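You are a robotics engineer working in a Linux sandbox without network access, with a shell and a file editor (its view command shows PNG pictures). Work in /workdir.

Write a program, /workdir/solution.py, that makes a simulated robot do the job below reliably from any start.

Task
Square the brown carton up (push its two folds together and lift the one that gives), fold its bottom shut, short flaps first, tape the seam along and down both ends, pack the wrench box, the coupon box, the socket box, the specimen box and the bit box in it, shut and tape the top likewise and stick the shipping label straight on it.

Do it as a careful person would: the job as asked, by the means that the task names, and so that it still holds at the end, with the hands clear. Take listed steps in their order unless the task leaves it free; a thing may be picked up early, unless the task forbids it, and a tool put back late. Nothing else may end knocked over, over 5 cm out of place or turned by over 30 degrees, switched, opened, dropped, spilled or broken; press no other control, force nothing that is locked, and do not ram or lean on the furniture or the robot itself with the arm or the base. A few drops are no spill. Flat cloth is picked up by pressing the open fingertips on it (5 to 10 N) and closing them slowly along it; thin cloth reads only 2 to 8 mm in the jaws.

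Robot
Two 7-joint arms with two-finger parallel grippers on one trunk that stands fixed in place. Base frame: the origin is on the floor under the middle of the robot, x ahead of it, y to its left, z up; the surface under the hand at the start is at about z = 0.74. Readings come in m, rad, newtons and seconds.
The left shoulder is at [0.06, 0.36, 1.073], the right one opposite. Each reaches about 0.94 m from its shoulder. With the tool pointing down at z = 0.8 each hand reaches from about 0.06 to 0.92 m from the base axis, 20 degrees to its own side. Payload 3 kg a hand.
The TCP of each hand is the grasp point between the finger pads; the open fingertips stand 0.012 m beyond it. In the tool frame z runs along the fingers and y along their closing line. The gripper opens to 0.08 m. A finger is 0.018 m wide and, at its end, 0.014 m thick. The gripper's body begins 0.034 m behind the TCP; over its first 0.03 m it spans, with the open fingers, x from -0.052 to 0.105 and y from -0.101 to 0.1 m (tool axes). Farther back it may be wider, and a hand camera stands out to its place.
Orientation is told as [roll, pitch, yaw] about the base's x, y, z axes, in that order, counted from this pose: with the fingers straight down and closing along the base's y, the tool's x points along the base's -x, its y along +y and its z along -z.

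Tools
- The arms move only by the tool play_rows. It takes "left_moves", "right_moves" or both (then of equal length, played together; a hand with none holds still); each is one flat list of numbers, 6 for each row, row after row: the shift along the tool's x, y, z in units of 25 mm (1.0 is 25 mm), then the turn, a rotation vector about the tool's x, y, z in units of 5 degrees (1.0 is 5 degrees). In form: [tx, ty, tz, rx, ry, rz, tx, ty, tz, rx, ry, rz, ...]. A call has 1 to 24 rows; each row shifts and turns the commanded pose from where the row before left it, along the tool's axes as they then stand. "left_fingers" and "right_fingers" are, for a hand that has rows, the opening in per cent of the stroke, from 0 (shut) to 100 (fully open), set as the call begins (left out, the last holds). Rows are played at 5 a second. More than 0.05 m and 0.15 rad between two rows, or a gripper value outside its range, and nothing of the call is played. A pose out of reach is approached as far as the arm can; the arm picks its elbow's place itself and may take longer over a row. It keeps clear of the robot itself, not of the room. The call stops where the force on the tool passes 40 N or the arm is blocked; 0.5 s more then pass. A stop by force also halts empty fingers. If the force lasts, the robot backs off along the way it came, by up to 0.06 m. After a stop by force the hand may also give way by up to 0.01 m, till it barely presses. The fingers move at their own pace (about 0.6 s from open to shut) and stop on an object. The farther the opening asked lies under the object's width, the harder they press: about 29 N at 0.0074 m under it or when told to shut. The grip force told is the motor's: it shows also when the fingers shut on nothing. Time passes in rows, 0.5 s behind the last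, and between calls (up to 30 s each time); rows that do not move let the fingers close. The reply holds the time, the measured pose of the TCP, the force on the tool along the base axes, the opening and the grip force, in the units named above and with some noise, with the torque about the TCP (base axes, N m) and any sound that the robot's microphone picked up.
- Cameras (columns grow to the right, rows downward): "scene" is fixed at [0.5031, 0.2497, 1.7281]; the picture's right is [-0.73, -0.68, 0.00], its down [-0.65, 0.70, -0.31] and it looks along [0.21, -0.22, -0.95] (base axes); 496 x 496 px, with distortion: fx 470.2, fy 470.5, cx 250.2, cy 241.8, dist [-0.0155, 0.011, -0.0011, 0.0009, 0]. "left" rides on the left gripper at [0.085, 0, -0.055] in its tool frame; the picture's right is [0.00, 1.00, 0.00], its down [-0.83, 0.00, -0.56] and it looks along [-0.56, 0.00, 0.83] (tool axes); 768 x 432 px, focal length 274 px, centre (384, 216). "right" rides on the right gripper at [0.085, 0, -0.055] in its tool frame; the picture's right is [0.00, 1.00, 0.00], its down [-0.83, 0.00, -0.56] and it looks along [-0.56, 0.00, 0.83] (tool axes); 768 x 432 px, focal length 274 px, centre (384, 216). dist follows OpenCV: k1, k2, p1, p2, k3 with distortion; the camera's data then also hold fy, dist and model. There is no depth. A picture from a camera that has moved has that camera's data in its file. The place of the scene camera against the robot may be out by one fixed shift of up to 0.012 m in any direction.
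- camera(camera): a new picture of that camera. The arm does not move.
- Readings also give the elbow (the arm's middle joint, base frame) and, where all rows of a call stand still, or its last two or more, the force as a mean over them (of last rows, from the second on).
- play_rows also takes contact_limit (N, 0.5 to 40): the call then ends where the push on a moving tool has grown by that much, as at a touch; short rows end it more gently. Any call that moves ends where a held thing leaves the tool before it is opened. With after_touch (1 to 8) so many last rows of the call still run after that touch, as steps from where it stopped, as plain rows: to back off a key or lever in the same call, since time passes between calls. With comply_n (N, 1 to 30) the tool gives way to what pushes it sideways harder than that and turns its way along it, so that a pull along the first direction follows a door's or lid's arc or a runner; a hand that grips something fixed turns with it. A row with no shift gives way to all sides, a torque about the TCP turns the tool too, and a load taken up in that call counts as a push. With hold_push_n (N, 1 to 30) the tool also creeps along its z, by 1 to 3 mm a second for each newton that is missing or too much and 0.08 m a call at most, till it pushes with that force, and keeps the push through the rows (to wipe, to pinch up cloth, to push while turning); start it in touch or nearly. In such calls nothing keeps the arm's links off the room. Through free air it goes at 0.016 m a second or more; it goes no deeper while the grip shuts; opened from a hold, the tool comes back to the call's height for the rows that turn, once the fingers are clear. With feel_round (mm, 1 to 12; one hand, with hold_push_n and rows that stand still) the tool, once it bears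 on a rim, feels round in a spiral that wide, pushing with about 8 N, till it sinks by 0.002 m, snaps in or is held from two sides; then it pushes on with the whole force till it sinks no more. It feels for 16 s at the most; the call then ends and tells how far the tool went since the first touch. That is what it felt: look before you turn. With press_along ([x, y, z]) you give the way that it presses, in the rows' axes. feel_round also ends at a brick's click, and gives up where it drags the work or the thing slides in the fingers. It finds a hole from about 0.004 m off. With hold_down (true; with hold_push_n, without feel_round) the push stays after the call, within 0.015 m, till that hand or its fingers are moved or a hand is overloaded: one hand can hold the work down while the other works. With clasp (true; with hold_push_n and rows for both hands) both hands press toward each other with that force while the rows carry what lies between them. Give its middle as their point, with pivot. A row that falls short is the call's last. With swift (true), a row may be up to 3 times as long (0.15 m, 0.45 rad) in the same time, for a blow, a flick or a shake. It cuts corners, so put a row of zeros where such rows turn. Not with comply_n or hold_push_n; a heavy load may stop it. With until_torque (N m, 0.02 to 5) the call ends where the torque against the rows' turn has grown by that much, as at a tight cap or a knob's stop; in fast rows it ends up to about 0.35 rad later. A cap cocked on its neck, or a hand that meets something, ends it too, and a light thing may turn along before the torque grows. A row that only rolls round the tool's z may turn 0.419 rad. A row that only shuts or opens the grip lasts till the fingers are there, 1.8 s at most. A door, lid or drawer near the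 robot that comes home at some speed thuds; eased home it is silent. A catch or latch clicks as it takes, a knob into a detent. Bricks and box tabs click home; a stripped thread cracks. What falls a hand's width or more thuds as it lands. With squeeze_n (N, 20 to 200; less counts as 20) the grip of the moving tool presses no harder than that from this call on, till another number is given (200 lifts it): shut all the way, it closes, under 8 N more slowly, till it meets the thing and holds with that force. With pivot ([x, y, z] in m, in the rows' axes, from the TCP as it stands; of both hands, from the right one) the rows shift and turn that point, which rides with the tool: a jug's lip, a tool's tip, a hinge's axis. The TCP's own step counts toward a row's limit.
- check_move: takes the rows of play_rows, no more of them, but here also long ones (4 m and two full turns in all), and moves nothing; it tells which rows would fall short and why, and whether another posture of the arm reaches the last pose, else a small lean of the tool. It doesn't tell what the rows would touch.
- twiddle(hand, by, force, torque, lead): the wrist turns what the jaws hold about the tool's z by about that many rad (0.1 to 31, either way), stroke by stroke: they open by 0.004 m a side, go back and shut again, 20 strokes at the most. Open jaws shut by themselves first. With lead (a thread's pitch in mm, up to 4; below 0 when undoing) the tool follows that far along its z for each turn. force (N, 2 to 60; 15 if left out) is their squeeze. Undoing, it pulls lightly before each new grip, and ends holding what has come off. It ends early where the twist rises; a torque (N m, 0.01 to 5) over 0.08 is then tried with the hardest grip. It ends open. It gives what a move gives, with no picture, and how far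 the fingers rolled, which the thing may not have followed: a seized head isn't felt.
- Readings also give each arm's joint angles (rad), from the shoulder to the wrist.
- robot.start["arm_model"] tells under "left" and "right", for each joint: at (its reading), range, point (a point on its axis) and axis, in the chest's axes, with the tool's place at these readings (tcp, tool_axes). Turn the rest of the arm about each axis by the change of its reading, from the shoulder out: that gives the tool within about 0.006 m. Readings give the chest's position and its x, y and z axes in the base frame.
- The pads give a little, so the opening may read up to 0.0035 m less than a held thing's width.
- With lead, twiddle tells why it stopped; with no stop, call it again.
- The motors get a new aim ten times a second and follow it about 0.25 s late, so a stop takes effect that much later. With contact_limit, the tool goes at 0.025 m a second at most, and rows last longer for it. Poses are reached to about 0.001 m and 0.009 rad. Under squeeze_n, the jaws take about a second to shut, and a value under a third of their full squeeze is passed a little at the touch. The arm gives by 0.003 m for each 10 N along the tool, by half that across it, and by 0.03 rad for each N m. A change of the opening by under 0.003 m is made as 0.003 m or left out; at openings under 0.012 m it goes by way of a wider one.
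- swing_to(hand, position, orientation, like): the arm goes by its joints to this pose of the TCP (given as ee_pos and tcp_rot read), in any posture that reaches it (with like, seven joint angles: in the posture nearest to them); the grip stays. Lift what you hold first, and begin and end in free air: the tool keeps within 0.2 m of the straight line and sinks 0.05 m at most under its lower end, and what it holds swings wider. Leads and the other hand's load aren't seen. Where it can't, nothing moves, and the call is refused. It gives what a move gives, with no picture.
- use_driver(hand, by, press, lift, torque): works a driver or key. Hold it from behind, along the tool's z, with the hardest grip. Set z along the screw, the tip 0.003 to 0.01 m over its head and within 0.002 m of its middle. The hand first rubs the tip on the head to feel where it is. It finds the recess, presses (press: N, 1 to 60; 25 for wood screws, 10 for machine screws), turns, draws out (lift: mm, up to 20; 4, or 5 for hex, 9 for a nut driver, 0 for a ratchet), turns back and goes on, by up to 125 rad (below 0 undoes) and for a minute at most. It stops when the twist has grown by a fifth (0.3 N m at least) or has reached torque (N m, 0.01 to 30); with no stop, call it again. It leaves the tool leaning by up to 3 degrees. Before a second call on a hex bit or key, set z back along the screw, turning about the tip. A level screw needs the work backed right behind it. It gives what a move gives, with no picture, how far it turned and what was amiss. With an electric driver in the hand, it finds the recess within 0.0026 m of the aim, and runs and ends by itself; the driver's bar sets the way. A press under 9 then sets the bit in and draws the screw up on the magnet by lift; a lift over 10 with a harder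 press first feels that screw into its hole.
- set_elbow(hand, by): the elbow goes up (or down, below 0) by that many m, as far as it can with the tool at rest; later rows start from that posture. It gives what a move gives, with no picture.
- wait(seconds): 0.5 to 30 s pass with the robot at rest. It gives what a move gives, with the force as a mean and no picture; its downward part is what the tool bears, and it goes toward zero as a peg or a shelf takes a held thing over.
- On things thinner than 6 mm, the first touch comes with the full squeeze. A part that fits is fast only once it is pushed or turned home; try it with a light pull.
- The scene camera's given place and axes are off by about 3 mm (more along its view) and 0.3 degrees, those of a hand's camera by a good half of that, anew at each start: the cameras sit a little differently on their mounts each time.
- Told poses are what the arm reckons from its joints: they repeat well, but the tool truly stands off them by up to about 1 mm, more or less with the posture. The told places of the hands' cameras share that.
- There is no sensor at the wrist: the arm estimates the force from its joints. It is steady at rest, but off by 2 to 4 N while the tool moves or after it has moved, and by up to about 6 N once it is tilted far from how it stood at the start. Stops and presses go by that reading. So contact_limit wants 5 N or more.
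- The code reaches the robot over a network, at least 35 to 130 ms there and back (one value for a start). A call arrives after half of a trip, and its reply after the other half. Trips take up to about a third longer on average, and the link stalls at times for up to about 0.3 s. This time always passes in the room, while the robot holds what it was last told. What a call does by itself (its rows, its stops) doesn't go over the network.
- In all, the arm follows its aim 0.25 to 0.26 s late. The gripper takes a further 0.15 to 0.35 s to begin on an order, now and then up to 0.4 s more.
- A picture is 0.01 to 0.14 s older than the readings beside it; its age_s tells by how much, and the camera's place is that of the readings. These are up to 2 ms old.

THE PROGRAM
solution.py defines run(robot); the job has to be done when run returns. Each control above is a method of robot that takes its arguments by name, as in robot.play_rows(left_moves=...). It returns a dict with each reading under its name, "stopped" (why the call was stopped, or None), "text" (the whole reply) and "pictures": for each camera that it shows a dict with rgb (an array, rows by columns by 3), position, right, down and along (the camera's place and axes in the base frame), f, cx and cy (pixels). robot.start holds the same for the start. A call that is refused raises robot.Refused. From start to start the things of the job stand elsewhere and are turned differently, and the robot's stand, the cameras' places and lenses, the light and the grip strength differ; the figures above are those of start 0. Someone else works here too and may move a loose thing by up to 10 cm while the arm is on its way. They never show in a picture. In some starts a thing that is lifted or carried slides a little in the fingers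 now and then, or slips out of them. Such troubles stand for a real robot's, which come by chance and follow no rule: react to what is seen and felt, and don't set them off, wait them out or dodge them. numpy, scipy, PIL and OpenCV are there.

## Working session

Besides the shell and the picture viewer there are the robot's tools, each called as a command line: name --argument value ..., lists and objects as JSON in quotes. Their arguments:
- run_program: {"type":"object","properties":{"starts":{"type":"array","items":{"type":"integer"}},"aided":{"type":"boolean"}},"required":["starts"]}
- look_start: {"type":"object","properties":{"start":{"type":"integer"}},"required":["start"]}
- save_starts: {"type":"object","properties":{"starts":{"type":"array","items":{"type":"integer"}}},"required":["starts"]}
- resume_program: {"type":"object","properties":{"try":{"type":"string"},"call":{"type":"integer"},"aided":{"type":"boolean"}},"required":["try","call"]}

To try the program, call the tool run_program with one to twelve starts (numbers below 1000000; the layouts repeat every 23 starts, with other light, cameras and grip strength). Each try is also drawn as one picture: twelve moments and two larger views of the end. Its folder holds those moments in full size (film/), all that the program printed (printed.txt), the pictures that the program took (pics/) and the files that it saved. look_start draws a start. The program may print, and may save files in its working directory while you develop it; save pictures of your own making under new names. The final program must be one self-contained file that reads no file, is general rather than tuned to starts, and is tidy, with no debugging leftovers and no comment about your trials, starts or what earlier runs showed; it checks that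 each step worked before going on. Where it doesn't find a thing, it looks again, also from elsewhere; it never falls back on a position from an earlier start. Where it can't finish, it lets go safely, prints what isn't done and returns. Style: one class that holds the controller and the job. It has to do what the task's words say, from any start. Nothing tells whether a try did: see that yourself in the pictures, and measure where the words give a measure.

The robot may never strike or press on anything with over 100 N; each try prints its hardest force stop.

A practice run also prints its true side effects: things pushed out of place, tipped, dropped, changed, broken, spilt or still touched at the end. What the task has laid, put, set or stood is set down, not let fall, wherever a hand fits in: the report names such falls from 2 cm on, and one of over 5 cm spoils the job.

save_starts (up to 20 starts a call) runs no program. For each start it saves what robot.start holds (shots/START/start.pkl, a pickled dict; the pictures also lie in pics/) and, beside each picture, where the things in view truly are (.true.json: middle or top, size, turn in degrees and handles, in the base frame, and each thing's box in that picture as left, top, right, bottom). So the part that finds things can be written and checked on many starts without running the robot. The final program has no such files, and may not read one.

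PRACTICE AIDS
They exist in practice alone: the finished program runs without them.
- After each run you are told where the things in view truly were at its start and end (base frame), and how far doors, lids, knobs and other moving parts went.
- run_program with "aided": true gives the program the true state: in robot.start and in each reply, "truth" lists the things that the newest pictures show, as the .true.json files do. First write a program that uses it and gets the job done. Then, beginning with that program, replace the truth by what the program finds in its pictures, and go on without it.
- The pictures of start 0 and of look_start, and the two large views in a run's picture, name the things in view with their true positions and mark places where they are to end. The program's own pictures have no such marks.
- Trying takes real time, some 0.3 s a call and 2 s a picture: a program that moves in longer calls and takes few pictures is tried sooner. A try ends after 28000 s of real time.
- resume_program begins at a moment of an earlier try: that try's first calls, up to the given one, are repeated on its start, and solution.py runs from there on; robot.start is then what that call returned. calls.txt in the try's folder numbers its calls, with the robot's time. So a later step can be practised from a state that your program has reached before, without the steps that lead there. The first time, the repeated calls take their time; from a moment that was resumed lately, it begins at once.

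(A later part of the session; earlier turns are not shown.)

```bash
cd /workdir && sed -n 620,890p src/d_job.py; cat src/z_dev.py; cat build.sh
```

```text
    def hover(self, name):
        pose = self.plan_grasp(name)["pose"]
        self.go(LEFT, *(self.reachable(LEFT, shift(z=z) @ pose) for z in (0.13, 0.1)),
                fingers=OPEN, settle=2)
        self.find_box(name)

    def grip_box(self, name, grasp):
        self.go(LEFT, self.reachable(LEFT, shift(z=0.07) @ grasp["pose"]),
                shift(z=0.035) @ grasp["pose"], fingers=grasp["opening"], settle=2)
        self.go(LEFT, grasp["pose"], step=0.01, settle=1, contact_limit=10)
        self.set_fingers(LEFT, 0)
        if not self.holds(LEFT, grasp["width"]):
            raise RuntimeError(f"the fingers missed the {name} box")
        self.go_by(LEFT, 0, 0, 0.05, step=0.015)

    def set_box_down(self, grasp, pose):
        self.go(LEFT, shift(z=0.05) @ pose, shift(z=0.012) @ pose)
        self.go(LEFT, pose, step=0.004, settle=1)
        self.set_fingers(LEFT, grasp["opening"])
        self.go(LEFT, shift(z=0.05) @ pose, self.reachable(LEFT, shift(z=0.12) @ pose))

    def make_room(self, name):
        """Move the neighbour that is most in the way of a box to a free spot."""
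        def gain(other):
            if other == name:
                return self.plan_grasp(name)["free"] + 0.002
            return min(self.plan_grasp(name, other)["free"], self.plan_grasp(other)["free"])

        neighbour = max(self.boxes, key=gain)
        if neighbour == name:
            return
        self.hover(neighbour)
        grasp, things = self.plan_grasp(neighbour), self.obstacles(neighbour)
        frame, size = self.boxes[neighbour]
        block = [(np.negative(size) / 2, (size[0] / 2, size[1] / 2, 1))]
        steps = [shift(x - frame[0, 3], y - frame[1, 3])
                 for x in np.arange(0.63, 0.82, 0.02) for y in np.arange(0.22, 0.37, 0.02)]
        step = max(steps, key=lambda step: min(room(step @ frame, block, things),
                                               self.hand_room(step @ grasp["pose"], OPEN, things)))
        self.grip_box(neighbour, grasp)
        self.set_box_down(grasp, step @ grasp["pose"])
        self.boxes[neighbour] = step @ frame, size
        self.hover(name)

    def lower_into_carton(self, name, grasp):
        """Bring the box as far down as the hand fits in."""
        x, side, floor = BOXES[name][2]
        under = self.boxes[name][1][2] + grasp["dip"]
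        y = side * (HALF_W - grasp["width"] / 2 - 0.028)
        spot = self.carton @ shift(x, y) @ aim(-Z, -np.sign(x) * X) @ shift(grasp["offset"])
        carry, release = max(0.9, 0.868 + under), max(0.807, floor + under + 0.003)
        self.go(LEFT, self.reachable(LEFT, shift(z=0.08) @ self.told[LEFT]), shift(z=carry) @ BESIDE,
                shift(0, 0.21, carry) @ spot, shift(z=carry) @ spot, settle=1)
        self.go(LEFT, shift(z=release + 0.02) @ spot, step=0.025)
        self.go(LEFT, shift(z=release) @ spot, step=0.005, settle=1)
        if not self.holds(LEFT, grasp["width"]):
            raise RuntimeError(f"the {name} box is not in the fingers")

    def leave_carton(self):
        """Take the left hand up out of the carton and over to the boxes."""
        self.go_by(LEFT, 0, 0, max(0.92 - self.told[LEFT][2, 3], 0))
        self.go_by(LEFT, 0, max(0.16 - self.told[LEFT][1, 3], 0), 0)
        self.go(LEFT, shift(z=0.92) @ BESIDE)

    def pack_box(self, name):
        self.hover(name)
        if self.plan_grasp(name)["free"] < 0.003:
            self.make_room(name)
        grasp = self.plan_grasp(name)
        self.grip_box(name, grasp)
        if self.attempt(self.lower_into_carton, name, grasp):
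            self.set_fingers(LEFT, grasp["width"] + 0.008)
            del self.boxes[name]
        elif self.holds(LEFT, grasp["width"]):
            self.leave_carton()
            self.set_box_down(grasp, grasp["pose"])

    def lies_in_carton(self, name):
        """Look down into the carton for the colour of a box."""
        self.go(LEFT, shift(z=1.0) @ BESIDE, self.carton @ shift(0, -0.02, 1.0) @ self.leaning(-15),
                fingers=OPEN, settle=2)
        view = self.look(LEFT)
        inside = patch(self.carton, (-0.1, 0.1), (-0.07, 0.07), 0.78)
        self.go(LEFT, shift(z=1.0) @ BESIDE)
        return np.count_nonzero(sample(view, likeness(view, BOXES[name][1]), inside) > 90) > 10

    def pack(self):
        self.work_carton(self.splay_long_flaps, 1.03,
                         carton_shape(TOP_FACE, 0, 0),
                         *(carton_shape(TOP_FACE, 0, long) for long in (-86, (-86, 0), (0, -86))))
        self.go_by(RIGHT, -0.05, -0.16, 0)
        self.go_by(LEFT, 0, 0.12, -0.04)
        for name in BOXES:
            for _ in range(5):
                if not self.attempt(self.pack_box, name):
                    self.withdraw(LEFT)
                self.leave_carton()
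                if name not in self.boxes:
                    break
                self.go(LEFT, OVERLOOK, fingers=OPEN, settle=2)
                if not self.attempt(self.find_box, name) and self.lies_in_carton(name):
                    del self.boxes[name]
                    break
            else:
                raise RuntimeError(f"could not pack the {name} box")
        self.go_by(LEFT, 0, 0, 0.1)

    # The top

    def shut_top(self):
        """Fold the short flaps, then the long ones, and leave the left hand holding both down."""
        def short(end, angle, radius, press=0.0):
            tips = [(0, end * (OPEN / 2 + offset), TIP) for offset in (0, FINGER_THICK)]
            hinge = np.array([end * HALF_L, 0.035, TOP_FACE - 2 * BOARD])
            pose = self.on_flap(hinge, end * X, angle, radius, CAMERA_OUTSIDE, tips, press)
            return self.carton @ pose

        def right_long(angle, radius, tilt, press=0.0):
            pose = self.on_long_flap(TOP_FACE, angle, radius, tilt, press)
            return self.carton @ shift(0.07) @ mirror(pose)

        def left_long(angle, radius, tilt, press=0.0):
            hand = turn(X, -tilt) @ turn(Y, -18) @ CAMERA_BEHIND
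            tips = [(x, 0.03, TIP) for x in (-FINGER_HALF, FINGER_HALF)]
            hinge = np.array([-0.07, HALF_W, TOP_FACE - BOARD])
            return self.carton @ self.on_flap(hinge, Y, angle, radius, hand, tips, press)

        self.flank(1.03)
        self.find_carton(carton_shape(TOP_FACE, 0, -86))
        steady = self.carton @ mirror(shift(0, 0.083, TOP_FACE - 0.0085) @ self.leaning(25)
                                      @ shift(-FINGER_HALF, 0, -TIP))
        self.go(RIGHT, shift(z=0.06) @ steady, shift(z=0.015) @ steady, fingers=0.016)
        self.go(RIGHT, steady, step=0.004, settle=1)
        self.go(LEFT, short(-1, 0, 0.11, -0.01), short(-1, 0, 0.05, -0.01), fingers=OPEN)
        self.go(LEFT, *(short(-1, angle, np.interp(angle, (0, 90, 122), (0.05, 0.038, 0.046)))
                        for angle in sweep(0, 123)))
        self.wait(10)
        self.go(LEFT, *(short(-1, angle, 0.04) for angle in sweep(120, 60, 10)),
                short(-1, 0, 0.11), short(1, 0, 0.11, -0.01), short(1, 0, 0.06, -0.01))
        self.go(LEFT, *(short(1, angle, 0.06 - 0.002 * angle / 90, 0.002 * angle / 90)
                        for angle in sweep(0, 90, 5)), step=0.01, settle=1)

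        self.go_by(RIGHT, 0, -0.03, 0.04)
        self.go_by(RIGHT, 0, -0.09, 0)
        self.go(RIGHT, right_long(-75, 0.11, 38), fingers=0.025)
        self.go(RIGHT, right_long(-94, 0.095, 38), right_long(-97, 0.066, 38), step=0.015)
        self.go(RIGHT, *(right_long(angle, np.interp(angle, (-90, 0, 90), (0.063, 0.055, 0.048)),
                                    np.interp(angle, (-80, -55, 30), (38, 48, 40)),
                                    0.004 * max(angle, 0) / 90)
                         for angle in sweep(-97, 90, 7.5)), settle=1)

        self.go_by(LEFT, 0, 0, 0.04, step=0.015)
        self.go_by(LEFT, 0, 0.16, 0.04)
        self.go(LEFT, left_long(-90, 0.115, 45, -0.05), fingers=0.06)
        self.go(LEFT, left_long(-103, 0.11, 45), left_long(-103, 0.06, 45), step=0.015)
        self.go(LEFT, *(left_long(angle, np.interp(angle, (-100, 0, 90), (0.06, 0.052, 0.045)),
                                  np.interp(angle, (-60, 70), (45, 0)), 0.004 * max(angle, 0) / 90)
                        for angle in sweep(-103, 90, 7.5)), left_long(90, 0.045, 0, 0.007), settle=1)
        self.go_by(RIGHT, 0, -0.01, 0.03)
        self.go_by(RIGHT, 0, -0.12, 0.08)

    # The label

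    def take_label(self):
        """Pinch the label's free end and peel it off the feeder.

        The lower finger swings the end up about the feeder's edge. The hand draws back as it
        closes, so that the finger follows that arc and does not shove the label in.
        """
        def pinch(depth):
            hinge = self.label @ shift(LABEL_FREE - LABEL_HALF[0], 0, LABEL_HEIGHT)
            return hinge @ LABEL_PINCH @ shift(z=depth)

        self.go(RIGHT, self.reachable(RIGHT, shift(-0.05, 0.03, 0.1) @ pinch(-0.015)),
                fingers=OPEN, settle=2)
        self.search("the label", [RIGHT], self.see_label)
        self.go(RIGHT, pinch(-0.05), fingers=0.068)
        self.go(RIGHT, pinch(-0.004), step=0.01, settle=1, contact_limit=10)
        for angle in (54, 45, 36, 27, 19, 11, 0):
            sin, cos = sin_cos(angle)
            self.go(RIGHT, pinch(LABEL_DEPTH + 0.003 * sin - LABEL_FREE * cos), step=0.002, settle=1,
                    fingers=2 * LABEL_FREE * sin)
        self.wait(1)
        self.go_by(RIGHT, 0.008, 0, 0.06, step=0.01)
        self.go_by(RIGHT, -0.04, 0, 0.08, settle=2)
        if self.see_label([self.look(RIGHT)]):
            raise RuntimeError("the label is still on the feeder")

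    def lay_label(self, spot):
        """Touch the label's far end down, press the rest after it and lever the finger off its glue."""
        def laying(angle):
            sin, cos = sin_cos(angle)
            reach = 2 * LABEL_HALF[0] - LABEL_DEPTH - np.interp(angle, (9, 50), (0.005, 0))
            return spot @ shift(LABEL_HALF[0] - reach * cos, 0, reach * sin) @ LABEL_PINCH

        first = laying(LABEL_PITCH + 5)
        self.go(RIGHT, shift(z=0.05) @ first, fingers=0, settle=3)
        self.go(RIGHT, shift(z=0.004) @ first, step=0.012)
        self.go(RIGHT, *map(laying, sweep(LABEL_PITCH + 5, 20, 10)), step=0.005, settle=1)
        self.touch(RIGHT, laying(3))
        self.go_by(RIGHT, 0, 0, -0.003, step=0.002, settle=10)
        self.go_by(RIGHT, 0.004, 0, 0.004, fingers=0.014, settle=4)
        self.go(RIGHT, spot @ shift(-0.07, 0, 0.025) @ LABEL_PINCH, step=0.003)
        self.go_by(RIGHT, 0, 0, 0.05, settle=2)

    def see_laid_label(self, views):
        frame, matches = fit(label_shape(TOP_FACE - 0.002), views, self.carton, 0.06, 30,
                             [(label_shape(TOP_FACE - 0.002, 0.002), WHITE)])
        if np.all(matches > (0.2, 0.3)):
            self.label = frame
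            return True
        return False

    def stick_label(self):
        self.go_by(LEFT, 0, 0.15, 0)
        for _ in range(3):
            if self.attempt(self.take_label):
                break
            self.withdraw(RIGHT)
        else:
            raise RuntimeError("could not take the label")
        for _ in range(5):
            self.attempt(self.lay_label, self.carton @ shift(0, 0.037, TOP_FACE - 0.0015))
            if self.attempt(self.search, "the label on the carton", [RIGHT], self.see_laid_label):
                break
        else:
            raise RuntimeError("the label does not stay on the carton")
        for x in (0.035, 0, -0.035):
            dab = self.label @ shift(x, 0, TOP_FACE + TIP) @ turn(Y, -10) @ CAMERA_BEHIND
            self.go(RIGHT, shift(z=0.02) @ dab, fingers=0.02)
            self.go(RIGHT, shift(z=-0.004) @ dab, step=0.005, settle=3)
            self.go(RIGHT, shift(z=0.02) @ dab)
        self.go_by(RIGHT, 0, -0.1, 0.12)
        self.flank(1.0)
        self.find_carton(taped_shape(TOP_FACE))
        self.search("the label on the carton", HANDS, self.see_laid_label)
        if not near(self.label, self.carton, 0.06, 5):
            raise RuntimeError("the label is askew")

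    # The job

    def do_job(self):
        steps = [("find the things", self.survey),
                 ("square the carton up", self.square_up),
                 ("shut the bottom", self.shut_bottom),
                 ("tape the bottom", self.tape_seam, BOTTOM_FACE),
                 ("turn the carton upright", self.turn_upright),
                 ("pack the boxes", self.pack),
                 ("shut the top", self.shut_top),
                 ("tape the top", self.tape_seam, TOP_FACE),
                 ("stick the label on", self.stick_label)]
        while steps and self.attempt(*steps[0][1:]):
            del steps[0]
        if self.has_gun():
            self.attempt(self.put_gun_back)
        for hand in HANDS:
            self.attempt(self.withdraw, hand)
        undone = [what for what, *_ in steps]
        if self.gun_home is not None:
            undone.append("put the tape gun back")
        print("Not done: " + ", ".join(undone) if undone else "The job is done.")


def run(robot):
    Packer(robot).do_job()


# ---------------- development wrapper ----------------
import pickle, sys, re, time
def _f(v,n=1): return '['+' '.join(f'{a:.{n}f}' for a in v)+']'
def _wrap(a,m): return (a+m/2)%m-m/2
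_fit=fit; _fits=[]
def fit(*a,**k):
    r=_fit(*a,**k); _fits.append(_f(r[1]*100,0)); return r
_hm=handle_marks
def handle_marks(v):
    m=_hm(v); print('m',_f(m,0),end=' '); return m
class Dev(Packer):
    MODE='truth'
    def __init__(s,robot):
        super().__init__(robot); s.T={}; s.n=0; s.rec=0; s.shots=[]
    def where(s):
        f=sys._getframe(); o=[]
        while f:
            n=f.f_code.co_name
            if n not in('where','play','move','go','go_by','go_both','spread','set_fingers','follow','folds','roll','press','feel','bend','log','look','note','report','search','find_carton','find_box','<dictcomp>','flank','<lambda>','<listcomp>','see_all','see') and not n.startswith('see_') and 'solution' in f.f_code.co_filename: o.append(f'{n}:{f.f_lineno}')
            f=f.f_back
        return o[0] if o else ''
    def feel(s,*a):
        d,g=super().feel(*a); print(f'feel {d*1e3:.0f}/{g*1e3:.1f}',end=' '); return d,g
    def play(s,tracks,fingers,options,*more):
        s.T={}
        if more: print(s.n,s.where(),'REFUSED')
        try: return super().play(tracks,fingers,options,*more)
        finally:
            s.n+=1; r=s.reading
            extra=[l for l in r['text'].split('\n') if not l.startswith(('clock','left_','right_','chest','left joints','right joints','stops so far'))]
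            o=[f"{h[0]} e{_f((s.pose(h)[:3,3]-t[-1][:3,3])*1e3)} F{_f(r[h+'_contact_force'],0)} g{s.gap(h)*1e3:.1f}/{r[h+'_grasp_force']:.0f} q{_f(r[h+'_joint angles'],1)}" for h,t in tracks.items()]
            s.log(f"{r['clock']:.0f}s",*o,*extra)
            if any(('heard' not in l or 'thud' in l) and 'contact' not in l for l in extra): print(s.n,s.where(),*[l[:90] for l in extra])
    def log(s,*a):
        with open('log.txt','a') as f: print(s.n,s.where(),*a,file=f)
    def unwind(s,h):
        q=s.reading[h+'_joint angles']; p=s.pose(h); s.n+=1; super().unwind(h); s.log('unwind',_f(q),_f(s.reading[h+'_joint angles']),apart(p,s.pose(h)),s.reading['clock'],s.reading['text'].split('\n')[-1][:100])
    def wait(s,t): super().wait(t); s.n+=1
    def look(s,camera):
        real=s.robot
        class Tap:
            def camera(_,camera):
                r=real.camera(camera=camera); s.n+=1
                s.T.update({t['name']:t for t in r.get('truth') or []}); s.raw=dict(r['pictures'][camera]); return r
        s.robot=Tap()
        try: v=super().look(camera)
        finally: s.robot=real
        s.raw.update(camera=camera,gap=s.gap(camera),hand=s.pose(camera))
        pickle.dump(dict(kind='look',where=s.where(),views=[{**s.raw,'rgb':cv2.imencode('.png',s.raw['rgb'])[1]}],T=s.T,carton=s.carton,gun=s.gun,label=s.label,boxes=s.boxes),open(f'look_{s.n:03d}_{s.where().split(":")[0]}.pkl','wb'))
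        s.log('look',camera); return v
    def flaps(s):
        return ' '.join(f"{k.replace('brown carton ','').replace(' flap','').replace('bottom','b').replace('top','t').replace('wall','w').replace(' ','.')}:{t['now']:.0f}" for k,t in sorted(s.T.items()) if 'now' in t)
    def true_carton(s,flat,lying,guess):
        T=s.T
        if flat:
            if 'brown carton' in T: t=T['brown carton']; return place(*t['centre'][:2],t['yaw']+90)
            for k,d in (('brown carton back wall',-0.15),('brown carton left wall',0.03)):
                if k in T:
                    t=T[k]; a=_wrap(np.degrees(np.arctan2(t['axis'][1],t['axis'][0])),180); return place(*t['centre'][:2],a)@shift(0,-d)
            return None
        pts=[];ang=[]
        for k,t in T.items():
            if not k.startswith('brown carton') or 'inside' in k: continue
            side='front' if k=='brown carton' else k.split()[2]
            if lying and 'flap' in k: continue
            pts.append((side,np.array(t['pivot'] if 'flap' in k else t['centre'])[:2]))
            if 'axis' in t and abs(t['axis'][2])<0.3: ang.append(np.degrees(np.arctan2(t['axis'][1],t['axis'][0])))
            if k=='brown carton': ang.append(t['yaw'])
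        if not pts or not ang: return None
        g=yaw_of(guess); yaw=g+np.mean([_wrap(a-g,90) for a in ang]); W=turn(Z,yaw)[:2,:2]; c=[]
        for side,p in pts:
            d=0.105 if side in('left','right') else 0 if lying else 0.075
            opts=[p-W@(np.array(e)*d) for e in((1,0),(-1,0),(0,1),(0,-1))]
            c.append(min(opts,key=lambda o:np.linalg.norm(o-guess[:2,3])))
        return place(*np.mean(c,0),yaw)
    def report(s,tag,ok,got,true,old=None,sym=360,extra=''):
        o=[tag,'ok' if ok else 'NOT FOUND',*_fits]; _fits.clear(); bad=not ok
        if ok:
            o+=[_f(got[:2,3],3),f'{yaw_of(got):.1f}']
            if old is not None: o+=['moved',_f((got-old)[:2,3]*1e3,0)]
            if true is not None:
                e=(got[:2,3]-true[:2,3])*1e3; a=_wrap(yaw_of(got)-yaw_of(true),sym); o+=['err',_f(e),f'{a:.1f}d']; bad=np.linalg.norm(e)>7 or abs(a)>(8 if sym==180 else 3)
        s.log(*o,extra)
        if bad and not (not ok and tag in BOXES and s.where().startswith(('hover','pack'))): print(s.n,s.where(),*o)
        return ok
    def see_carton(s,views,*shapes,**k):
        old=s.carton; _fits.clear(); ok=super().see_carton(views,*shapes,**k)
        return s.report('carton',ok,s.carton,s.true_carton(len(shapes[0])==8 and shapes[0][0][0][2]>0.745,len(shapes[0])==4,s.carton),old,extra=s.flaps())
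    def see_box(s,views,name,*a,**k):
        old=s.boxes.get(name,[None])[0]; _fits.clear(); ok=super().see_box(views,name,*a,**k); t=s.T.get(name+' box')
        return s.report(name,ok,ok and s.boxes[name][0],t and place(*t['centre'][:2],t['yaw']),old,180)
    def see_gun(s,views):
        old=s.gun; _fits.clear(); ok=super().see_gun(views); t=s.T.get('red tape gun')
        return s.report('gun',ok,s.gun,t and place(*t['centre'][:2],t['yaw'])@shift(0.1407,-0.0487),old)
    def see_fallen_gun(s,*a):
        fr=super().see_fallen_gun(*a); _fits.clear(); t=s.T.get('red tape gun')
        if not fr: print(s.n,'no fallen gun'); return fr
        f,r=fr
        print(s.n,'fallen',r,_f(f[:2,3],3),f'{yaw_of(f):.0f}',t and (t['centre'],t.get('yaw'))); return f,r
    def see_label(s,views):
        old=s.label; _fits.clear(); ok=super().see_label(views); t=s.T.get('shipping label')
        return s.report('label',ok,s.label,t and place(*t['centre'][:2],t['yaw']+90),old)
    def see_laid_label(s,views):
        _fits.clear(); ok=super().see_laid_label(views); r=np.linalg.inv(s.carton)@s.label
        print('label',*_fits,_f(r[:2,3]*1e3,0),f'{yaw_of(r):.1f}',end='; '); return ok
    def put_gun_back(s):
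        print(f"G{s.reading['right_grasp_force']:.0f}",end='; '); super().put_gun_back()
    def grip_box(s,name,g):
        print(f"{name[:3]} f{g['free']*1e3:.0f} dip{g['dip']*1e3:.0f} o{g['offset']*1e3:.0f} y{yaw_of(g['pose']):.0f}",end='; '); super().grip_box(name,g)
    def attempt(s,action,*a):
        def tapped(*a):
            try: action(*a)
            except Exception as e:
                import traceback; print('@',s.n,[f'{f.name}:{f.lineno}' for f in traceback.extract_tb(e.__traceback__)][1:4],end=' '); raise
        tapped.__name__=action.__name__
        return super().attempt(tapped,*a)
def run(robot):
    Dev(robot).do_job()
#!/bin/bash
set -e
# build.sh [truth|assist|free] ; without an argument the clean program
cd /workdir/src; cat a_geom.py a_shapes.py b_motion.py c_vision.py d_job.py > ../solution.py
if [ -n "$1" ]; then sed "s/MODE='truth'/MODE='$1'/" z_dev.py >> ../solution.py; fi
if [ -n "$2" ]; then cat /workdir/$2 >> ../solution.py; fi
python3 -m py_compile ../solution.py
```

```bash
cd /workdir && cat tmp/t2.py; echo ------; cat tmp/t1.py; echo -----; ls runs | tail -30; grep -n "start_strip\|fetch_gun\|tape_seam" runs/089_start117/log.txt | cut -c1-260
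```

```text
# rectified views of the carton's ends: t2.py RUN...
import sys,glob; sys.path.insert(0,'/workdir/dev')
from recs import *
from solution import *
ims=[]
for d in sorted(sum([glob.glob('runs/'+a+'*') for a in sys.argv[1:]],[])):
    fs=sorted(glob.glob(d+'/look*is_taped*.pkl'))
    for k in range(0,len(fs)-3,4):
        rs=[load(f) for f in fs[k+2:k+4]]; vs=[views(r)[0] for r in rs]; C=rs[1]['carton']; face=BOTTOM_FACE if vs[0]['eye'][2]>1.03 else TOP_FACE
        for v,yaw in ((vs[0],180),(vs[1],0)):
            ys,zs=np.meshgrid(np.linspace(-0.08,0.05,156),np.linspace(0.012,-0.1,134))
            P=apply(C@turn(Z,yaw),np.stack([OUTER_L+0*ys,ys,face+zs],-1))
            u=project(v,P).astype(np.float32)
            im=cv2.remap(v['rgb'],u[...,0],u[...,1],cv2.INTER_CUBIC); im=np.clip(im*(130/np.median(im[...,0])),0,255).astype(np.uint8)
            for z in (0.02,0.04,0.06): cv2.line(im,(0,int((z+0.012)*1190)),(8,int((z+0.012)*1190)),(0,255,255))
            ims.append(tag(im,d[14:]+('B' if face>0.9 else 'T')+('n' if yaw else 'f')))
sheet(ims,8)
------
import sys,glob; sys.path.insert(0,'/workdir/dev')
from recs import *
from solution import *
ims=[]
for d in sorted(sum([glob.glob('runs/'+a+'*') for a in sys.argv[1:]],[])):
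    fs=sorted(glob.glob(d+'/look*is_taped*.pkl'))
    for k in range(0,len(fs)-3,4):
        rs=[load(f) for f in fs[k:k+4]]; vs=[views(r)[0] for r in rs]; C=rs[3]['carton']; face=BOTTOM_FACE if vs[0]['eye'][2]>1.08 else TOP_FACE
        def tint(v,fr,ys):
            c=sample(v,v['colours'],patch(fr,(-0.006,0.006),ys,0))
            return np.median(c@(0,1,-1)) if len(c) else np.nan
        o=[]
        for x in (-0.09,-0.045,0,0.045,0.09):
            fr=C@shift(x,0,face)
            o.append([tint(vs[0],fr,(0.002,0.012))-tint(vs[0],fr,(0.04,0.06)),tint(vs[1],fr,(-0.012,-0.002))-tint(vs[1],fr,(-0.06,-0.04))])
        print(fs[k][5:25],np.round(np.array(o).T,2).tolist())
        for v,yaw in ((vs[2],180),(vs[3],0)):
            o=[]
            for z in (0.015,0.025,0.035,0.045,0.055,0.065):
                fr=C@turn(Z,yaw)@shift(OUTER_L,0,face-z)@turn(Y,90)
                o.append(tint(v,fr,(-0.012,-0.002))-tint(v,fr,(-0.06,-0.04)))
            print('  end',yaw,np.round(o,2).tolist())
        ims+=[cv2.resize(v['rgb'][::-1,::-1][:330,200:600],None,fx=0.85,fy=0.85) for v in vs]
if ims: sheet(ims,4)
-----
080_start54
081_start46
082_start35
083_start28
084_start50
085_start47
086_start46
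087_start35
088_start46
089_start115
089_start116
089_start117
089_start118
089_start119
089_start120
089_start121
089_start122
089_start123
089_start124
089_start125
089_start126
090_start121
091_start121
092_start35
093_start54
094_start54
095_start54
096_start35
097_start35
098_start47
89:77 tape_seam:1249 188s r e[-0.8 0.3 -0.0] F[-1 0 -2] g80.1/0 q[0.0 0.4 0.1 1.7 -0.1 1.1 -1.4]
90:78 tape_seam:1251 look left
91:79 tape_seam:1251 look right
92:79 tape_seam:1251 carton ok [17] [0.673 -0.065] -0.2 moved [-5 -2] 
101:87 fetch_gun:1004 214s r e[0.9 -0.7 -0.3] F[1 2 -6] g21.9/21 q[0.1 0.9 0.1 1.1 1.6 1.4 1.1]
102:88 fetch_gun:1004 215s r e[0.9 -0.9 0.0] F[1 2 -6] g21.9/21 q[0.1 0.9 0.1 1.1 1.6 1.4 1.1]
103:89 fetch_gun:1007 look right
104:90 start_strip:1213 218s r e[0.6 0.1 0.5] F[1 3 -4] g21.9/21 q[0.1 1.1 0.1 1.0 1.6 1.4 1.1]
105:91 start_strip:1214 219s r e[1.8 -1.3 0.6] F[5 2 -5] g22.3/22 q[0.1 1.0 0.1 1.1 1.6 1.4 1.1]
106:92 start_strip:1215 224s r e[0.4 -0.6 0.3] F[1 2 -4] g21.9/21 q[0.1 0.9 0.1 1.1 1.6 1.4 1.1] heard: rip, rip
107:93 start_strip:1216 226s r e[1.3 -0.6 0.8] F[1 3 -5] g21.9/20 q[0.1 0.8 0.1 1.2 1.6 1.4 1.1]
108:94 start_strip:1216 227s r e[1.1 -0.7 3.7] F[2 1 3] g21.9/21 q[0.1 0.8 0.1 1.2 1.6 1.4 1.1] heard: rip
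109:95 start_strip:1220 230s r e[0.7 -0.1 4.0] F[3 2 4] g21.9/21 q[0.1 0.6 0.1 1.5 1.6 1.4 1.0] heard: rip, rip
125:111 tape_seam:1259 270s l e[-0.4 0.1 -0.6] F[2 -1 0] g80.1/0 q[-0.4 0.9 1.0 1.8 0.1 0.5 -1.3]
126:112 tape_seam:1260 271s l e[-0.5 -1.1 -0.3] F[2 -2 -0] g80.1/0 q[-0.7 0.7 1.2 1.9 0.1 0.7 -1.4]
274:247 tape_seam:1249 574s r e[-0.3 0.0 -0.6] F[2 -0 0] g79.7/0 q[0.3 0.5 -0.2 1.7 0.1 0.9 -1.6]
275:248 tape_seam:1251 look left
276:249 tape_seam:1251 look right
277:249 tape_seam:1251 carton ok [18] [0.672 -0.067] 4.8 moved [5 3] 
286:257 fetch_gun:1004 598s r e[0.7 -0.0 -0.2] F[1 2 -5] g21.9/21 q[0.2 1.0 -0.2 1.0 1.7 1.6 1.0]
287:258 fetch_gun:1004 599s r e[1.4 -0.1 0.0] F[2 3 -6] g21.9/21 q[0.2 1.1 -0.1 0.9 1.7 1.6 1.1]
288:259 fetch_gun:1007 look right
289:260 start_strip:1213 602s r e[1.0 -0.0 -0.1] F[2 2 -4] g21.9/21 q[0.2 1.4 -0.1 0.6 1.7 1.6 1.1]
290:261 start_strip:1214 604s r e[1.3 0.3 0.9] F[5 4 -5] g21.9/21 q[0.2 1.2 -0.1 0.8 1.7 1.6 1.1]
291:262 start_strip:1215 608s r e[1.3 -0.0 0.0] F[1 2 -5] g21.9/22 q[0.2 1.0 -0.2 1.0 1.7 1.6 1.1] heard: rip
292:263 start_strip:1216 610s r e[1.3 0.4 1.1] F[1 4 -5] g21.9/21 q[0.2 1.0 -0.2 1.0 1.7 1.6 1.1]
293:264 start_strip:1216 611s r e[1.0 0.4 2.6] F[3 3 -1] g21.9/20 q[0.2 1.0 -0.2 1.0 1.7 1.6 1.1] heard: rip
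294:265 start_strip:1216 613s r e[1.2 0.6 4.9] F[4 3 5] g21.9/21 q[0.2 1.0 -0.2 1.0 1.7 1.6 1.1]
295:266 start_strip:1220 615s r e[1.4 -0.2 4.3] F[4 2 5] g21.9/21 q[0.2 0.8 -0.1 1.4 1.7 1.6 1.0] heard: rip
311:282 tape_seam:1259 657s l e[0.8 0.4 -0.8] F[1 -2 0] g79.7/0 q[-0.0 0.7 0.6 1.8 0.8 0.5 -1.8]
312:283 tape_seam:1260 658s l e[0.1 0.3 -1.3] F[3 -3 1] g79.7/0 q[-0.2 0.5 0.6 1.9 0.8 0.7 -1.9]
```

```bash
cd /workdir && for d in runs/089_*; do echo $d; grep "start_strip" $d/log.txt | grep -v look | cut -c1-200 | sed 's/ q\[[^]]*\]//' | awk '{printf "%s\n",$0}' | grep -E "121[3456]"; done | head -150; python3 tmp/t1.py 089
```

```text
runs/089_start115
90 start_strip:1213 212s r e[0.8 -0.5 -1.1] F[-1 0 -3] g21.8/45
91 start_strip:1214 214s r e[2.5 -1.2 -0.6] F[4 0 -3] g21.8/45
92 start_strip:1215 219s r e[1.2 0.4 0.0] F[1 -1 -1] g21.8/45 heard: rip, rip
93 start_strip:1216 220s r e[1.4 0.1 -0.4] F[-1 -0 -3] g21.8/45
94 start_strip:1216 222s r e[1.0 0.5 3.2] F[-0 -0 4] g21.8/45
270 start_strip:1213 602s r e[-0.4 0.3 -1.2] F[1 0 -5] g21.8/45
271 start_strip:1214 604s r e[0.4 0.3 -0.4] F[7 1 -4] g21.8/45 heard: rip
272 start_strip:1215 609s r e[-0.1 0.5 -1.2] F[2 1 -5] g21.8/45 heard: rip, snap, rip, rip, rip
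273 start_strip:1216 610s r e[0.1 0.6 -1.1] F[2 1 -5] g21.8/45
274 start_strip:1216 612s r e[-0.0 1.1 2.2] F[3 1 3] g21.8/45
runs/089_start116
90 start_strip:1213 212s r e[0.9 0.2 -0.2] F[0 0 2] g21.8/27
91 start_strip:1214 214s r e[2.0 -1.0 0.5] F[6 1 2] g22.1/27
92 start_strip:1215 218s r e[0.8 0.7 -0.3] F[-1 1 1] g21.8/27 heard: rip, rip
93 start_strip:1216 220s r e[1.1 -0.0 -0.1] F[0 1 2] g21.8/27
94 start_strip:1216 221s r e[0.9 -0.1 3.6] F[1 2 10] g21.8/27 heard: rip
257 start_strip:1213 582s r e[1.9 -0.2 -1.3] F[-0 2 2] g21.8/28
258 start_strip:1214 584s r e[2.6 -0.1 -0.9] F[3 1 1] g21.8/27 heard: rip
259 start_strip:1215 589s r e[1.5 0.6 -1.1] F[1 1 2] g21.8/27 heard: snap, rip, rip
260 start_strip:1216 591s r e[1.4 0.4 -0.7] F[0 0 2] g21.8/27
261 start_strip:1216 592s r e[1.5 0.8 2.1] F[0 2 9] g21.8/27 heard: rip
runs/089_start117
90 start_strip:1213 218s r e[0.6 0.1 0.5] F[1 3 -4] g21.9/21
91 start_strip:1214 219s r e[1.8 -1.3 0.6] F[5 2 -5] g22.3/22
92 start_strip:1215 224s r e[0.4 -0.6 0.3] F[1 2 -4] g21.9/21 heard: rip, rip
93 start_strip:1216 226s r e[1.3 -0.6 0.8] F[1 3 -5] g21.9/20
94 start_strip:1216 227s r e[1.1 -0.7 3.7] F[2 1 3] g21.9/21 heard: rip
260 start_strip:1213 602s r e[1.0 -0.0 -0.1] F[2 2 -4] g21.9/21
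261 start_strip:1214 604s r e[1.3 0.3 0.9] F[5 4 -5] g21.9/21
262 start_strip:1215 608s r e[1.3 -0.0 0.0] F[1 2 -5] g21.9/22 heard: rip
263 start_strip:1216 610s r e[1.3 0.4 1.1] F[1 4 -5] g21.9/21
264 start_strip:1216 611s r e[1.0 0.4 2.6] F[3 3 -1] g21.9/20 heard: rip
265 start_strip:1216 613s r e[1.2 0.6 4.9] F[4 3 5] g21.9/21
runs/089_start118
90 start_strip:1213 213s r e[0.9 -0.9 -0.7] F[2 -1 -5] g21.8/37
91 start_strip:1214 214s r e[2.3 -1.7 -0.6] F[8 -0 -6] g21.8/37
92 start_strip:1215 220s r e[1.2 -0.7 1.0] F[6 -2 -2] g22.1/38 heard: rip, rip
93 start_strip:1216 221s r e[1.0 -0.8 -0.3] F[2 -1 -7] g21.8/38
94 start_strip:1216 222s r e[0.9 -0.8 4.9] F[4 -1 4] g21.8/38
270 start_strip:1213 605s r e[0.5 -0.8 -0.5] F[3 -0 -5] g21.8/38
271 start_strip:1214 607s r e[1.0 -0.6 0.6] F[7 1 -5] g21.8/38 heard: rip
272 start_strip:1215 612s r e[0.6 -0.8 0.8] F[5 -0 -2] g22.1/38 heard: rip, snap, rip, rip, rip
273 start_strip:1216 613s r e[0.1 -0.3 -0.3] F[3 0 -5] g21.8/38
274 start_strip:1216 614s r e[0.6 -0.0 4.4] F[3 -1 2] g21.8/38
runs/089_start119
90 start_strip:1213 212s r e[0.5 -0.5 0.4] F[1 2 -3] g22.0/29
91 start_strip:1214 213s r e[2.2 -0.9 0.8] F[5 3 -3] g22.0/28
92 start_strip:1215 218s r e[0.8 -0.1 1.3] F[1 1 -1] g22.0/29 heard: rip, rip
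93 start_strip:1216 220s r e[1.1 -0.3 0.7] F[0 1 -4] g22.0/29
94 start_strip:1216 221s r e[0.8 -0.5 5.0] F[1 2 5] g22.0/29 heard: rip
258 start_strip:1213 585s r e[0.4 -0.2 0.1] F[0 3 -3] g22.0/29
259 start_strip:1214 587s r e[2.1 -0.9 0.8] F[7 2 -3] g22.0/30 heard: rip
260 start_strip:1215 592s r e[1.4 -0.3 0.2] F[0 3 -2] g22.0/29 heard: rip, snap, rip, rip
261 start_strip:1216 593s r e[1.0 -0.1 0.2] F[1 3 -3] g22.0/29
262 start_strip:1216 595s r e[1.4 -0.1 3.4] F[2 2 4] g22.0/29 heard: rip
runs/089_start120
90 start_strip:1213 211s r e[-0.4 -0.2 0.3] F[-2 -2 -4] g21.8/37
91 start_strip:1214 212s r e[0.5 0.0 0.6] F[2 -3 -4] g21.8/37
92 start_strip:1215 217s r e[-0.6 -0.3 0.9] F[-2 -3 -4] g21.8/37 heard: rip, rip
93 start_strip:1216 219s r e[-0.4 -0.1 0.7] F[-3 -3 -4] g21.8/37
94 start_strip:1216 220s r e[-0.6 0.2 2.9] F[-2 -3 3] g21.8/37
258 start_strip:1213 577s r e[-1.3 0.3 -0.1] F[-2 -2 -4] g21.8/37
259 start_strip:1214 578s r e[0.5 -0.4 0.6] F[2 -4 -3] g21.8/37 heard: rip
260 start_strip:1215 583s r e[-0.5 0.5 0.2] F[-3 -3 -5] g21.8/37 heard: rip, snap, rip, rip
261 start_strip:1216 585s r e[-0.5 0.2 -0.0] F[-2 -3 -4] g21.8/37
262 start_strip:1216 586s r e[-0.6 0.5 1.7] F[-1 -2 4] g21.8/37
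runs/089_start121
runs/089_start122
90 start_strip:1213 218s r e[2.1 0.1 0.2] F[-0 -1 -4] g21.8/32
91 start_strip:1214 220s r e[3.2 -1.0 0.8] F[3 1 -4] g21.8/32
92 start_strip:1215 225s r e[1.9 -0.2 0.8] F[0 0 -2] g21.8/32 heard: rip, rip, rip
93 start_strip:1216 227s r e[1.4 0.2 0.4] F[-2 0 -3] g21.8/32
94 start_strip:1216 228s r e[1.4 -0.0 4.2] F[0 1 4] g21.8/32
273 start_strip:1213 627s r e[-0.3 0.4 0.1] F[0 -2 -4] g21.8/32
274 start_strip:1214 629s r e[1.4 0.9 1.5] F[4 1 -3] g21.8/32 heard: rip
275 start_strip:1215 634s r e[0.3 1.2 1.6] F[0 -0 -2] g21.8/32 heard: rip, snap, rip, rip, rip
276 start_strip:1216 635s r e[-0.1 0.2 1.0] F[-0 0 -5] g21.8/32
277 start_strip:1216 637s r e[0.3 0.3 4.2] F[0 1 3] g21.8/32
runs/089_start123
90 start_strip:1213 220s r e[1.4 -0.8 0.1] F[2 -2 -5] g22.0/36
91 start_strip:1214 222s r e[2.4 -1.4 1.2] F[6 -1 -6] g22.0/36
92 start_strip:1215 227s r e[1.6 -0.7 1.2] F[2 -1 -3] g22.0/36 heard: rip, rip
93 start_strip:1216 228s r e[1.1 -0.4 0.3] F[-0 -2 -6] g22.0/36
94 start_strip:1216 230s r e[0.9 -0.4 5.1] F[2 -2 2] g22.0/36
285 start_strip:1213 653s r e[0.5 -1.5 0.2] F[2 -2 -4] g22.0/36
286 start_strip:1214 654s r e[2.0 -1.2 1.6] F[7 -1 -3] g22.0/36 heard: rip
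287 start_strip:1215 660s r e[0.7 -1.4 1.0] F[2 -2 -2] g22.0/36 heard: rip, snap, rip, rip
288 start_strip:1216 661s r e[0.8 -1.5 0.7] F[1 -3 -4] g22.0/36
289 start_strip:1216 662s r e[0.6 -1.6 3.7] F[1 -2 4] g22.0/36
runs/089_start124
90 start_strip:1213 214s r e[2.1 -1.2 0.4] F[-1 0 -4] g22.0/38
91 start_strip:1214 216s r e[3.3 -2.6 1.3] F[3 1 -4] g22.0/38
92 start_strip:1215 220s r e[1.7 -1.8 0.3] F[-1 -0 -5] g22.0/37 heard: rip, rip
93 start_strip:1216 223s r e[1.8 -1.2 0.3] F[0 -0 -4] g22.0/38
94 start_strip:1216 224s r e[1.6 -1.2 2.7] F[1 -0 3] g22.0/38
265 start_strip:1213 604s r e[0.2 -0.6 -0.8] F[-1 0 -3] g22.0/38
266 start_strip:1214 606s r e[1.6 -1.1 -0.1] F[4 -1 -4] g22.0/38 heard: rip
267 start_strip:1215 611s r e[1.2 -0.4 -0.1] F[2 -0 -1] g22.0/38 heard: rip, snap, rip, rip, rip
268 start_strip:1216 612s r e[0.5 -0.6 -1.1] F[-1 -1 -4] g22.0/38
269 start_strip:1216 613s r e[0.8 -0.9 3.1] F[-0 -1 3] g22.0/38
runs/089_start125
93 start_strip:1213 216s r e[1.7 -0.3 -1.1] F[2 3 -9] g21.9/31
94 start_strip:1214 218s r e[2.6 -0.1 -0.5] F[5 4 -8] g21.9/31
95 start_strip:1215 223s r e[2.1 -0.4 0.1] F[3 3 -6] g22.2/31 heard: rip, rip, rip
96 start_strip:1216 224s r e[2.0 0.2 0.0] F[4 4 -3] g22.2/30
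97 start_strip:1216 226s r e[2.6 -0.5 6.7] F[5 1 8] g22.0/31
293 start_strip:1213 650s r e[0.7 -0.6 0.3] F[1 4 -8] g21.9/31
294 start_strip:1214 651s r e[2.0 -0.6 1.6] F[8 4 -9] g22.0/31 heard: rip
295 start_strip:1215 656s r e[1.3 -0.4 1.8] F[3 4 -7] g22.4/31 heard: rip, snap, rip, rip, rip
296 start_strip:1216 657s r e[1.8 -0.1 1.4] F[3 3 -4] g22.4/31
297 start_strip:1216 659s r e[1.9 0.1 7.2] F[4 4 4] g22.2/31
runs/089_start126
90 start_strip:1213 215s r e[0.4 -0.9 1.1] F[1 -1 -1] g21.9/24
91 start_strip:1214 217s r e[1.8 -1.6 0.4] F[4 -1 0] g22.4/24
92 start_strip:1215 222s r e[0.6 -1.4 1.8] F[-1 -1 1] g21.9/23 heard: rip, rip
93 start_strip:1216 223s r e[0.4 -0.6 1.0] F[-0 0 -3] g21.9/24
94 start_strip:1216 225s r e[0.2 -0.4 5.8] F[1 0 6] g21.9/24 heard: rip
258 start_strip:1213 590s r e[0.5 -0.0 -0.0] F[0 -0 -2] g21.9/24
259 start_strip:1214 592s r e[1.4 0.3 0.7] F[3 -0 0] g22.1/24 heard: rip
260 start_strip:1215 597s r e[1.0 0.1 0.7] F[1 -1 2] g21.9/24 heard: rip, snap, rip, rip
261 start_strip:1216 598s r e[0.9 0.0 0.0] F[1 -1 -1] g21.9/24
262 start_strip:1216 599s r e[1.0 0.0 4.7] F[0 -2 7] g21.9/24 heard: rip
089_start115/look_12 [[0.45, 0.46, 0.5, 0.43, 0.45], [0.57, 0.58, 0.53, 0.49, 0.42]]
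  end 180 [0.5, 0.49, 0.47, 0.47, 0.46, 0.34]
  end 0 [0.36, 0.39, 0.41, 0.41, 0.39, 0.06]
089_start115/look_30 [[0.41, 0.43, 0.49, 0.42, 0.45], [0.56, 0.6, 0.55, 0.54, 0.47]]
  end 180 [0.53, 0.51, 0.51, 0.51, 0.5, 0.52]
  end 0 [0.45, 0.41, 0.4, 0.38, 0.38, 0.36]
089_start116/look_12 [[0.45, 0.47, 0.5, 0.46, 0.51], [0.61, 0.6, 0.49, 0.41, 0.38]]
  end 180 [0.46, 0.45, 0.43, 0.41, 0.39, 0.22]
  end 0 [0.31, 0.32, 0.34, 0.35, 0.35, 0.04]
089_start116/look_28 [[0.38, 0.39, 0.48, 0.45, 0.51], [0.62, 0.6, 0.5, 0.46, 0.4]]
  end 180 [0.48, 0.46, 0.43, 0.43, 0.43, 0.45]
  end 0 [0.37, 0.35, 0.34, 0.33, 0.31, 0.3]
089_start117/look_12 [[0.41, 0.41, 0.45, 0.39, 0.4], [0.6, 0.62, 0.56, 0.5, 0.47]]
  end 180 [0.39, 0.36, 0.35, 0.33, 0.23, 0.0]
  end 0 [0.34, 0.35, 0.36, 0.36, 0.37, 0.12]
089_start117/look_29 [[0.35, 0.37, 0.42, 0.39, 0.4], [0.58, 0.59, 0.57, 0.56, 0.51]]
  end 180 [0.42, 0.4, 0.39, 0.38, 0.39, 0.46]
  end 0 [0.43, 0.15, -0.0, 0.18, 0.35, 0.35]
089_start118/look_12 [[0.43, 0.46, 0.47, 0.4, 0.43], [0.61, 0.6, 0.56, 0.49, 0.43]]
  end 180 [0.44, 0.42, 0.4, 0.4, 0.38, 0.33]
  end 0 [0.32, 0.34, 0.36, 0.37, 0.37, 0.1]
089_start118/look_30 [[0.37, 0.39, 0.46, 0.41, 0.43], [0.6, 0.62, 0.57, 0.56, 0.48]]
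  end 180 [0.43, 0.41, 0.4, 0.4, 0.41, 0.47]
  end 0 [0.57, 0.39, 0.37, 0.36, 0.36, 0.35]
089_start119/look_12 [[0.41, 0.43, 0.46, 0.4, 0.45], [0.62, 0.58, 0.5, 0.46, 0.39]]
  end 180 [0.46, 0.42, 0.41, 0.4, 0.38, 0.16]
  end 0 [0.27, 0.28, 0.28, 0.33, 0.29, 0.08]
089_start119/look_28 [[0.39, 0.39, 0.45, 0.42, 0.46], [0.6, 0.58, 0.52, 0.47, 0.43]]
  end 180 [0.44, 0.41, 0.41, 0.42, 0.42, 0.45]
  end 0 [0.36, 0.36, 0.35, 0.35, 0.33, 0.31]
089_start120/look_12 [[0.38, 0.4, 0.44, 0.44, 0.47], [0.6, 0.57, 0.46, 0.43, 0.39]]
  end 180 [0.4, 0.38, 0.36, 0.36, 0.33, 0.05]
  end 0 [0.33, 0.33, 0.34, 0.36, 0.37, 0.34]
089_start120/look_28 [[0.35, 0.37, 0.43, 0.43, 0.46], [0.6, 0.58, 0.47, 0.45, 0.42]]
  end 180 [0.37, 0.36, 0.36, 0.35, 0.37, 0.47]
  end 0 [0.42, 0.38, 0.35, 0.35, 0.33, 0.32]
089_start122/look_12 [[0.44, 0.44, 0.46, 0.44, 0.46], [0.62, 0.6, 0.53, 0.43, 0.39]]
  end 180 [0.45, 0.43, 0.42, 0.41, 0.4, 0.18]
  end 0 [0.29, 0.31, 0.32, 0.33, 0.34, 0.26]
089_start122/look_30 [[0.4, 0.41, 0.47, 0.44, 0.48], [0.63, 0.59, 0.55, 0.49, 0.41]]
  end 180 [0.41, 0.44, 0.42, 0.43, 0.43, 0.44]
  end 0 [0.37, 0.33, 0.33, 0.32, 0.31, 0.29]
089_start123/look_12 [[0.42, 0.44, 0.44, 0.39, 0.44], [0.58, 0.55, 0.54, 0.47, 0.45]]
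  end 180 [0.37, 0.35, 0.35, 0.34, 0.31, 0.09]
  end 0 [0.22, 0.26, 0.29, 0.33, 0.34, 0.16]
089_start123/look_31 [[0.4, 0.41, 0.4, 0.38, 0.44], [0.61, 0.58, 0.57, 0.57, 0.48]]
  end 180 [0.4, 0.39, 0.38, 0.37, 0.38, 0.44]
  end 0 [0.46, 0.37, 0.36, 0.35, 0.34, 0.33]
089_start124/look_12 [[0.46, 0.46, 0.5, 0.43, 0.43], [0.61, 0.63, 0.6, 0.55, 0.44]]
  end 180 [0.55, 0.54, 0.53, 0.53, 0.52, 0.49]
  end 0 [0.43, 0.43, 0.42, 0.45, 0.47, 0.43]
089_start124/look_29 [[0.43, 0.43, 0.48, 0.42, 0.44], [0.6, 0.61, 0.6, 0.58, 0.45]]
  end 180 [0.42, 0.54, 0.54, 0.53, 0.53, 0.54]
  end 0 [0.5, 0.41, 0.39, 0.38, 0.38, 0.37]
089_start125/look_12 [[0.4, 0.42, 0.42, 0.38, 0.42], [0.61, 0.59, 0.52, 0.47, 0.44]]
  end 180 [0.4, 0.37, 0.35, 0.34, 0.2, 0.0]
  end 0 [0.37, 0.36, 0.38, 0.39, 0.39, 0.32]
089_start125/look_32 [[0.35, 0.36, 0.41, 0.39, 0.45], [0.6, 0.6, 0.53, 0.5, 0.46]]
  end 180 [0.37, 0.35, 0.35, 0.34, 0.36, 0.44]
  end 0 [0.44, 0.33, 0.32, 0.31, 0.3, 0.3]
089_start126/look_12 [[0.44, 0.42, 0.45, 0.43, 0.48], [0.63, 0.58, 0.46, 0.39, 0.39]]
  end 180 [0.47, 0.45, 0.43, 0.43, 0.41, 0.14]
  end 0 [0.37, 0.37, 0.37, 0.38, 0.39, 0.26]
089_start126/look_28 [[0.42, 0.42, 0.46, 0.41, 0.47], [0.62, 0.59, 0.5, 0.47, 0.42]]
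  end 180 [0.47, 0.45, 0.45, 0.45, 0.45, 0.47]
  end 0 [0.37, 0.35, 0.34, 0.33, 0.31, 0.29]
```

```bash
cd /workdir && cat tmp/s1.py; ls runs/089_start117 | head -80 | tr '\n' ' '; ls runs/089_start116 | grep fetch_gun; python3 tmp/s1.py 2 0.9 089_start117:89,259 089_start116:89,256
```

```text
import sys,glob; sys.path.insert(0,'/workdir/dev')
from recs import *
ims=[]
for a in sys.argv[3:]:
    d,n=a.split(':')
    for k in n.split(','):
        f=glob.glob(f'runs/{d}*/look_{int(k):03d}_*')[0]; v=load(f)['views'][0]
        ims.append(tag(cv2.resize(v['rgb'][::-1,::-1],None,fx=float(sys.argv[2]),fy=float(sys.argv[2]),interpolation=cv2.INTER_AREA),a.split(':')[0]+' '+k))
sheet(ims,int(sys.argv[1]))
calls.txt film film.png log.txt look_002_survey.pkl look_003_survey.pkl look_005_drag_flat.pkl look_006_drag_flat.pkl look_013_raise_walls.pkl look_014_raise_walls.pkl look_030_work_carton.pkl look_031_work_carton.pkl look_042_work_carton.pkl look_043_work_carton.pkl look_052_work_carton.pkl look_053_work_carton.pkl look_064_turn_lengthwise.pkl look_065_turn_lengthwise.pkl look_072_work_carton.pkl look_073_work_carton.pkl look_078_tape_seam.pkl look_079_tape_seam.pkl look_081_find_gun.pkl look_085_take_gun.pkl look_089_fetch_gun.pkl look_120_find_gun.pkl look_123_is_taped.pkl look_124_is_taped.pkl look_126_is_taped.pkl look_127_is_taped.pkl look_141_work_carton.pkl look_142_work_carton.pkl look_150_work_carton.pkl look_151_work_carton.pkl look_155_hover.pkl look_169_hover.pkl look_182_hover.pkl look_196_hover.pkl look_209_hover.pkl look_224_shut_top.pkl look_225_shut_top.pkl look_248_tape_seam.pkl look_249_tape_seam.pkl look_251_find_gun.pkl look_255_take_gun.pkl look_259_fetch_gun.pkl look_291_find_gun.pkl look_294_is_taped.pkl look_295_is_taped.pkl look_297_is_taped.pkl look_298_is_taped.pkl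 look_302_take_label.pkl look_315_take_label.pkl look_324_tapped.pkl look_336_stick_label.pkl look_337_stick_label.pkl look_338_stick_label.pkl look_339_stick_label.pkl pics printed.txt solution.py look_089_fetch_gun.pkl
look_256_fetch_gun.pkl
```

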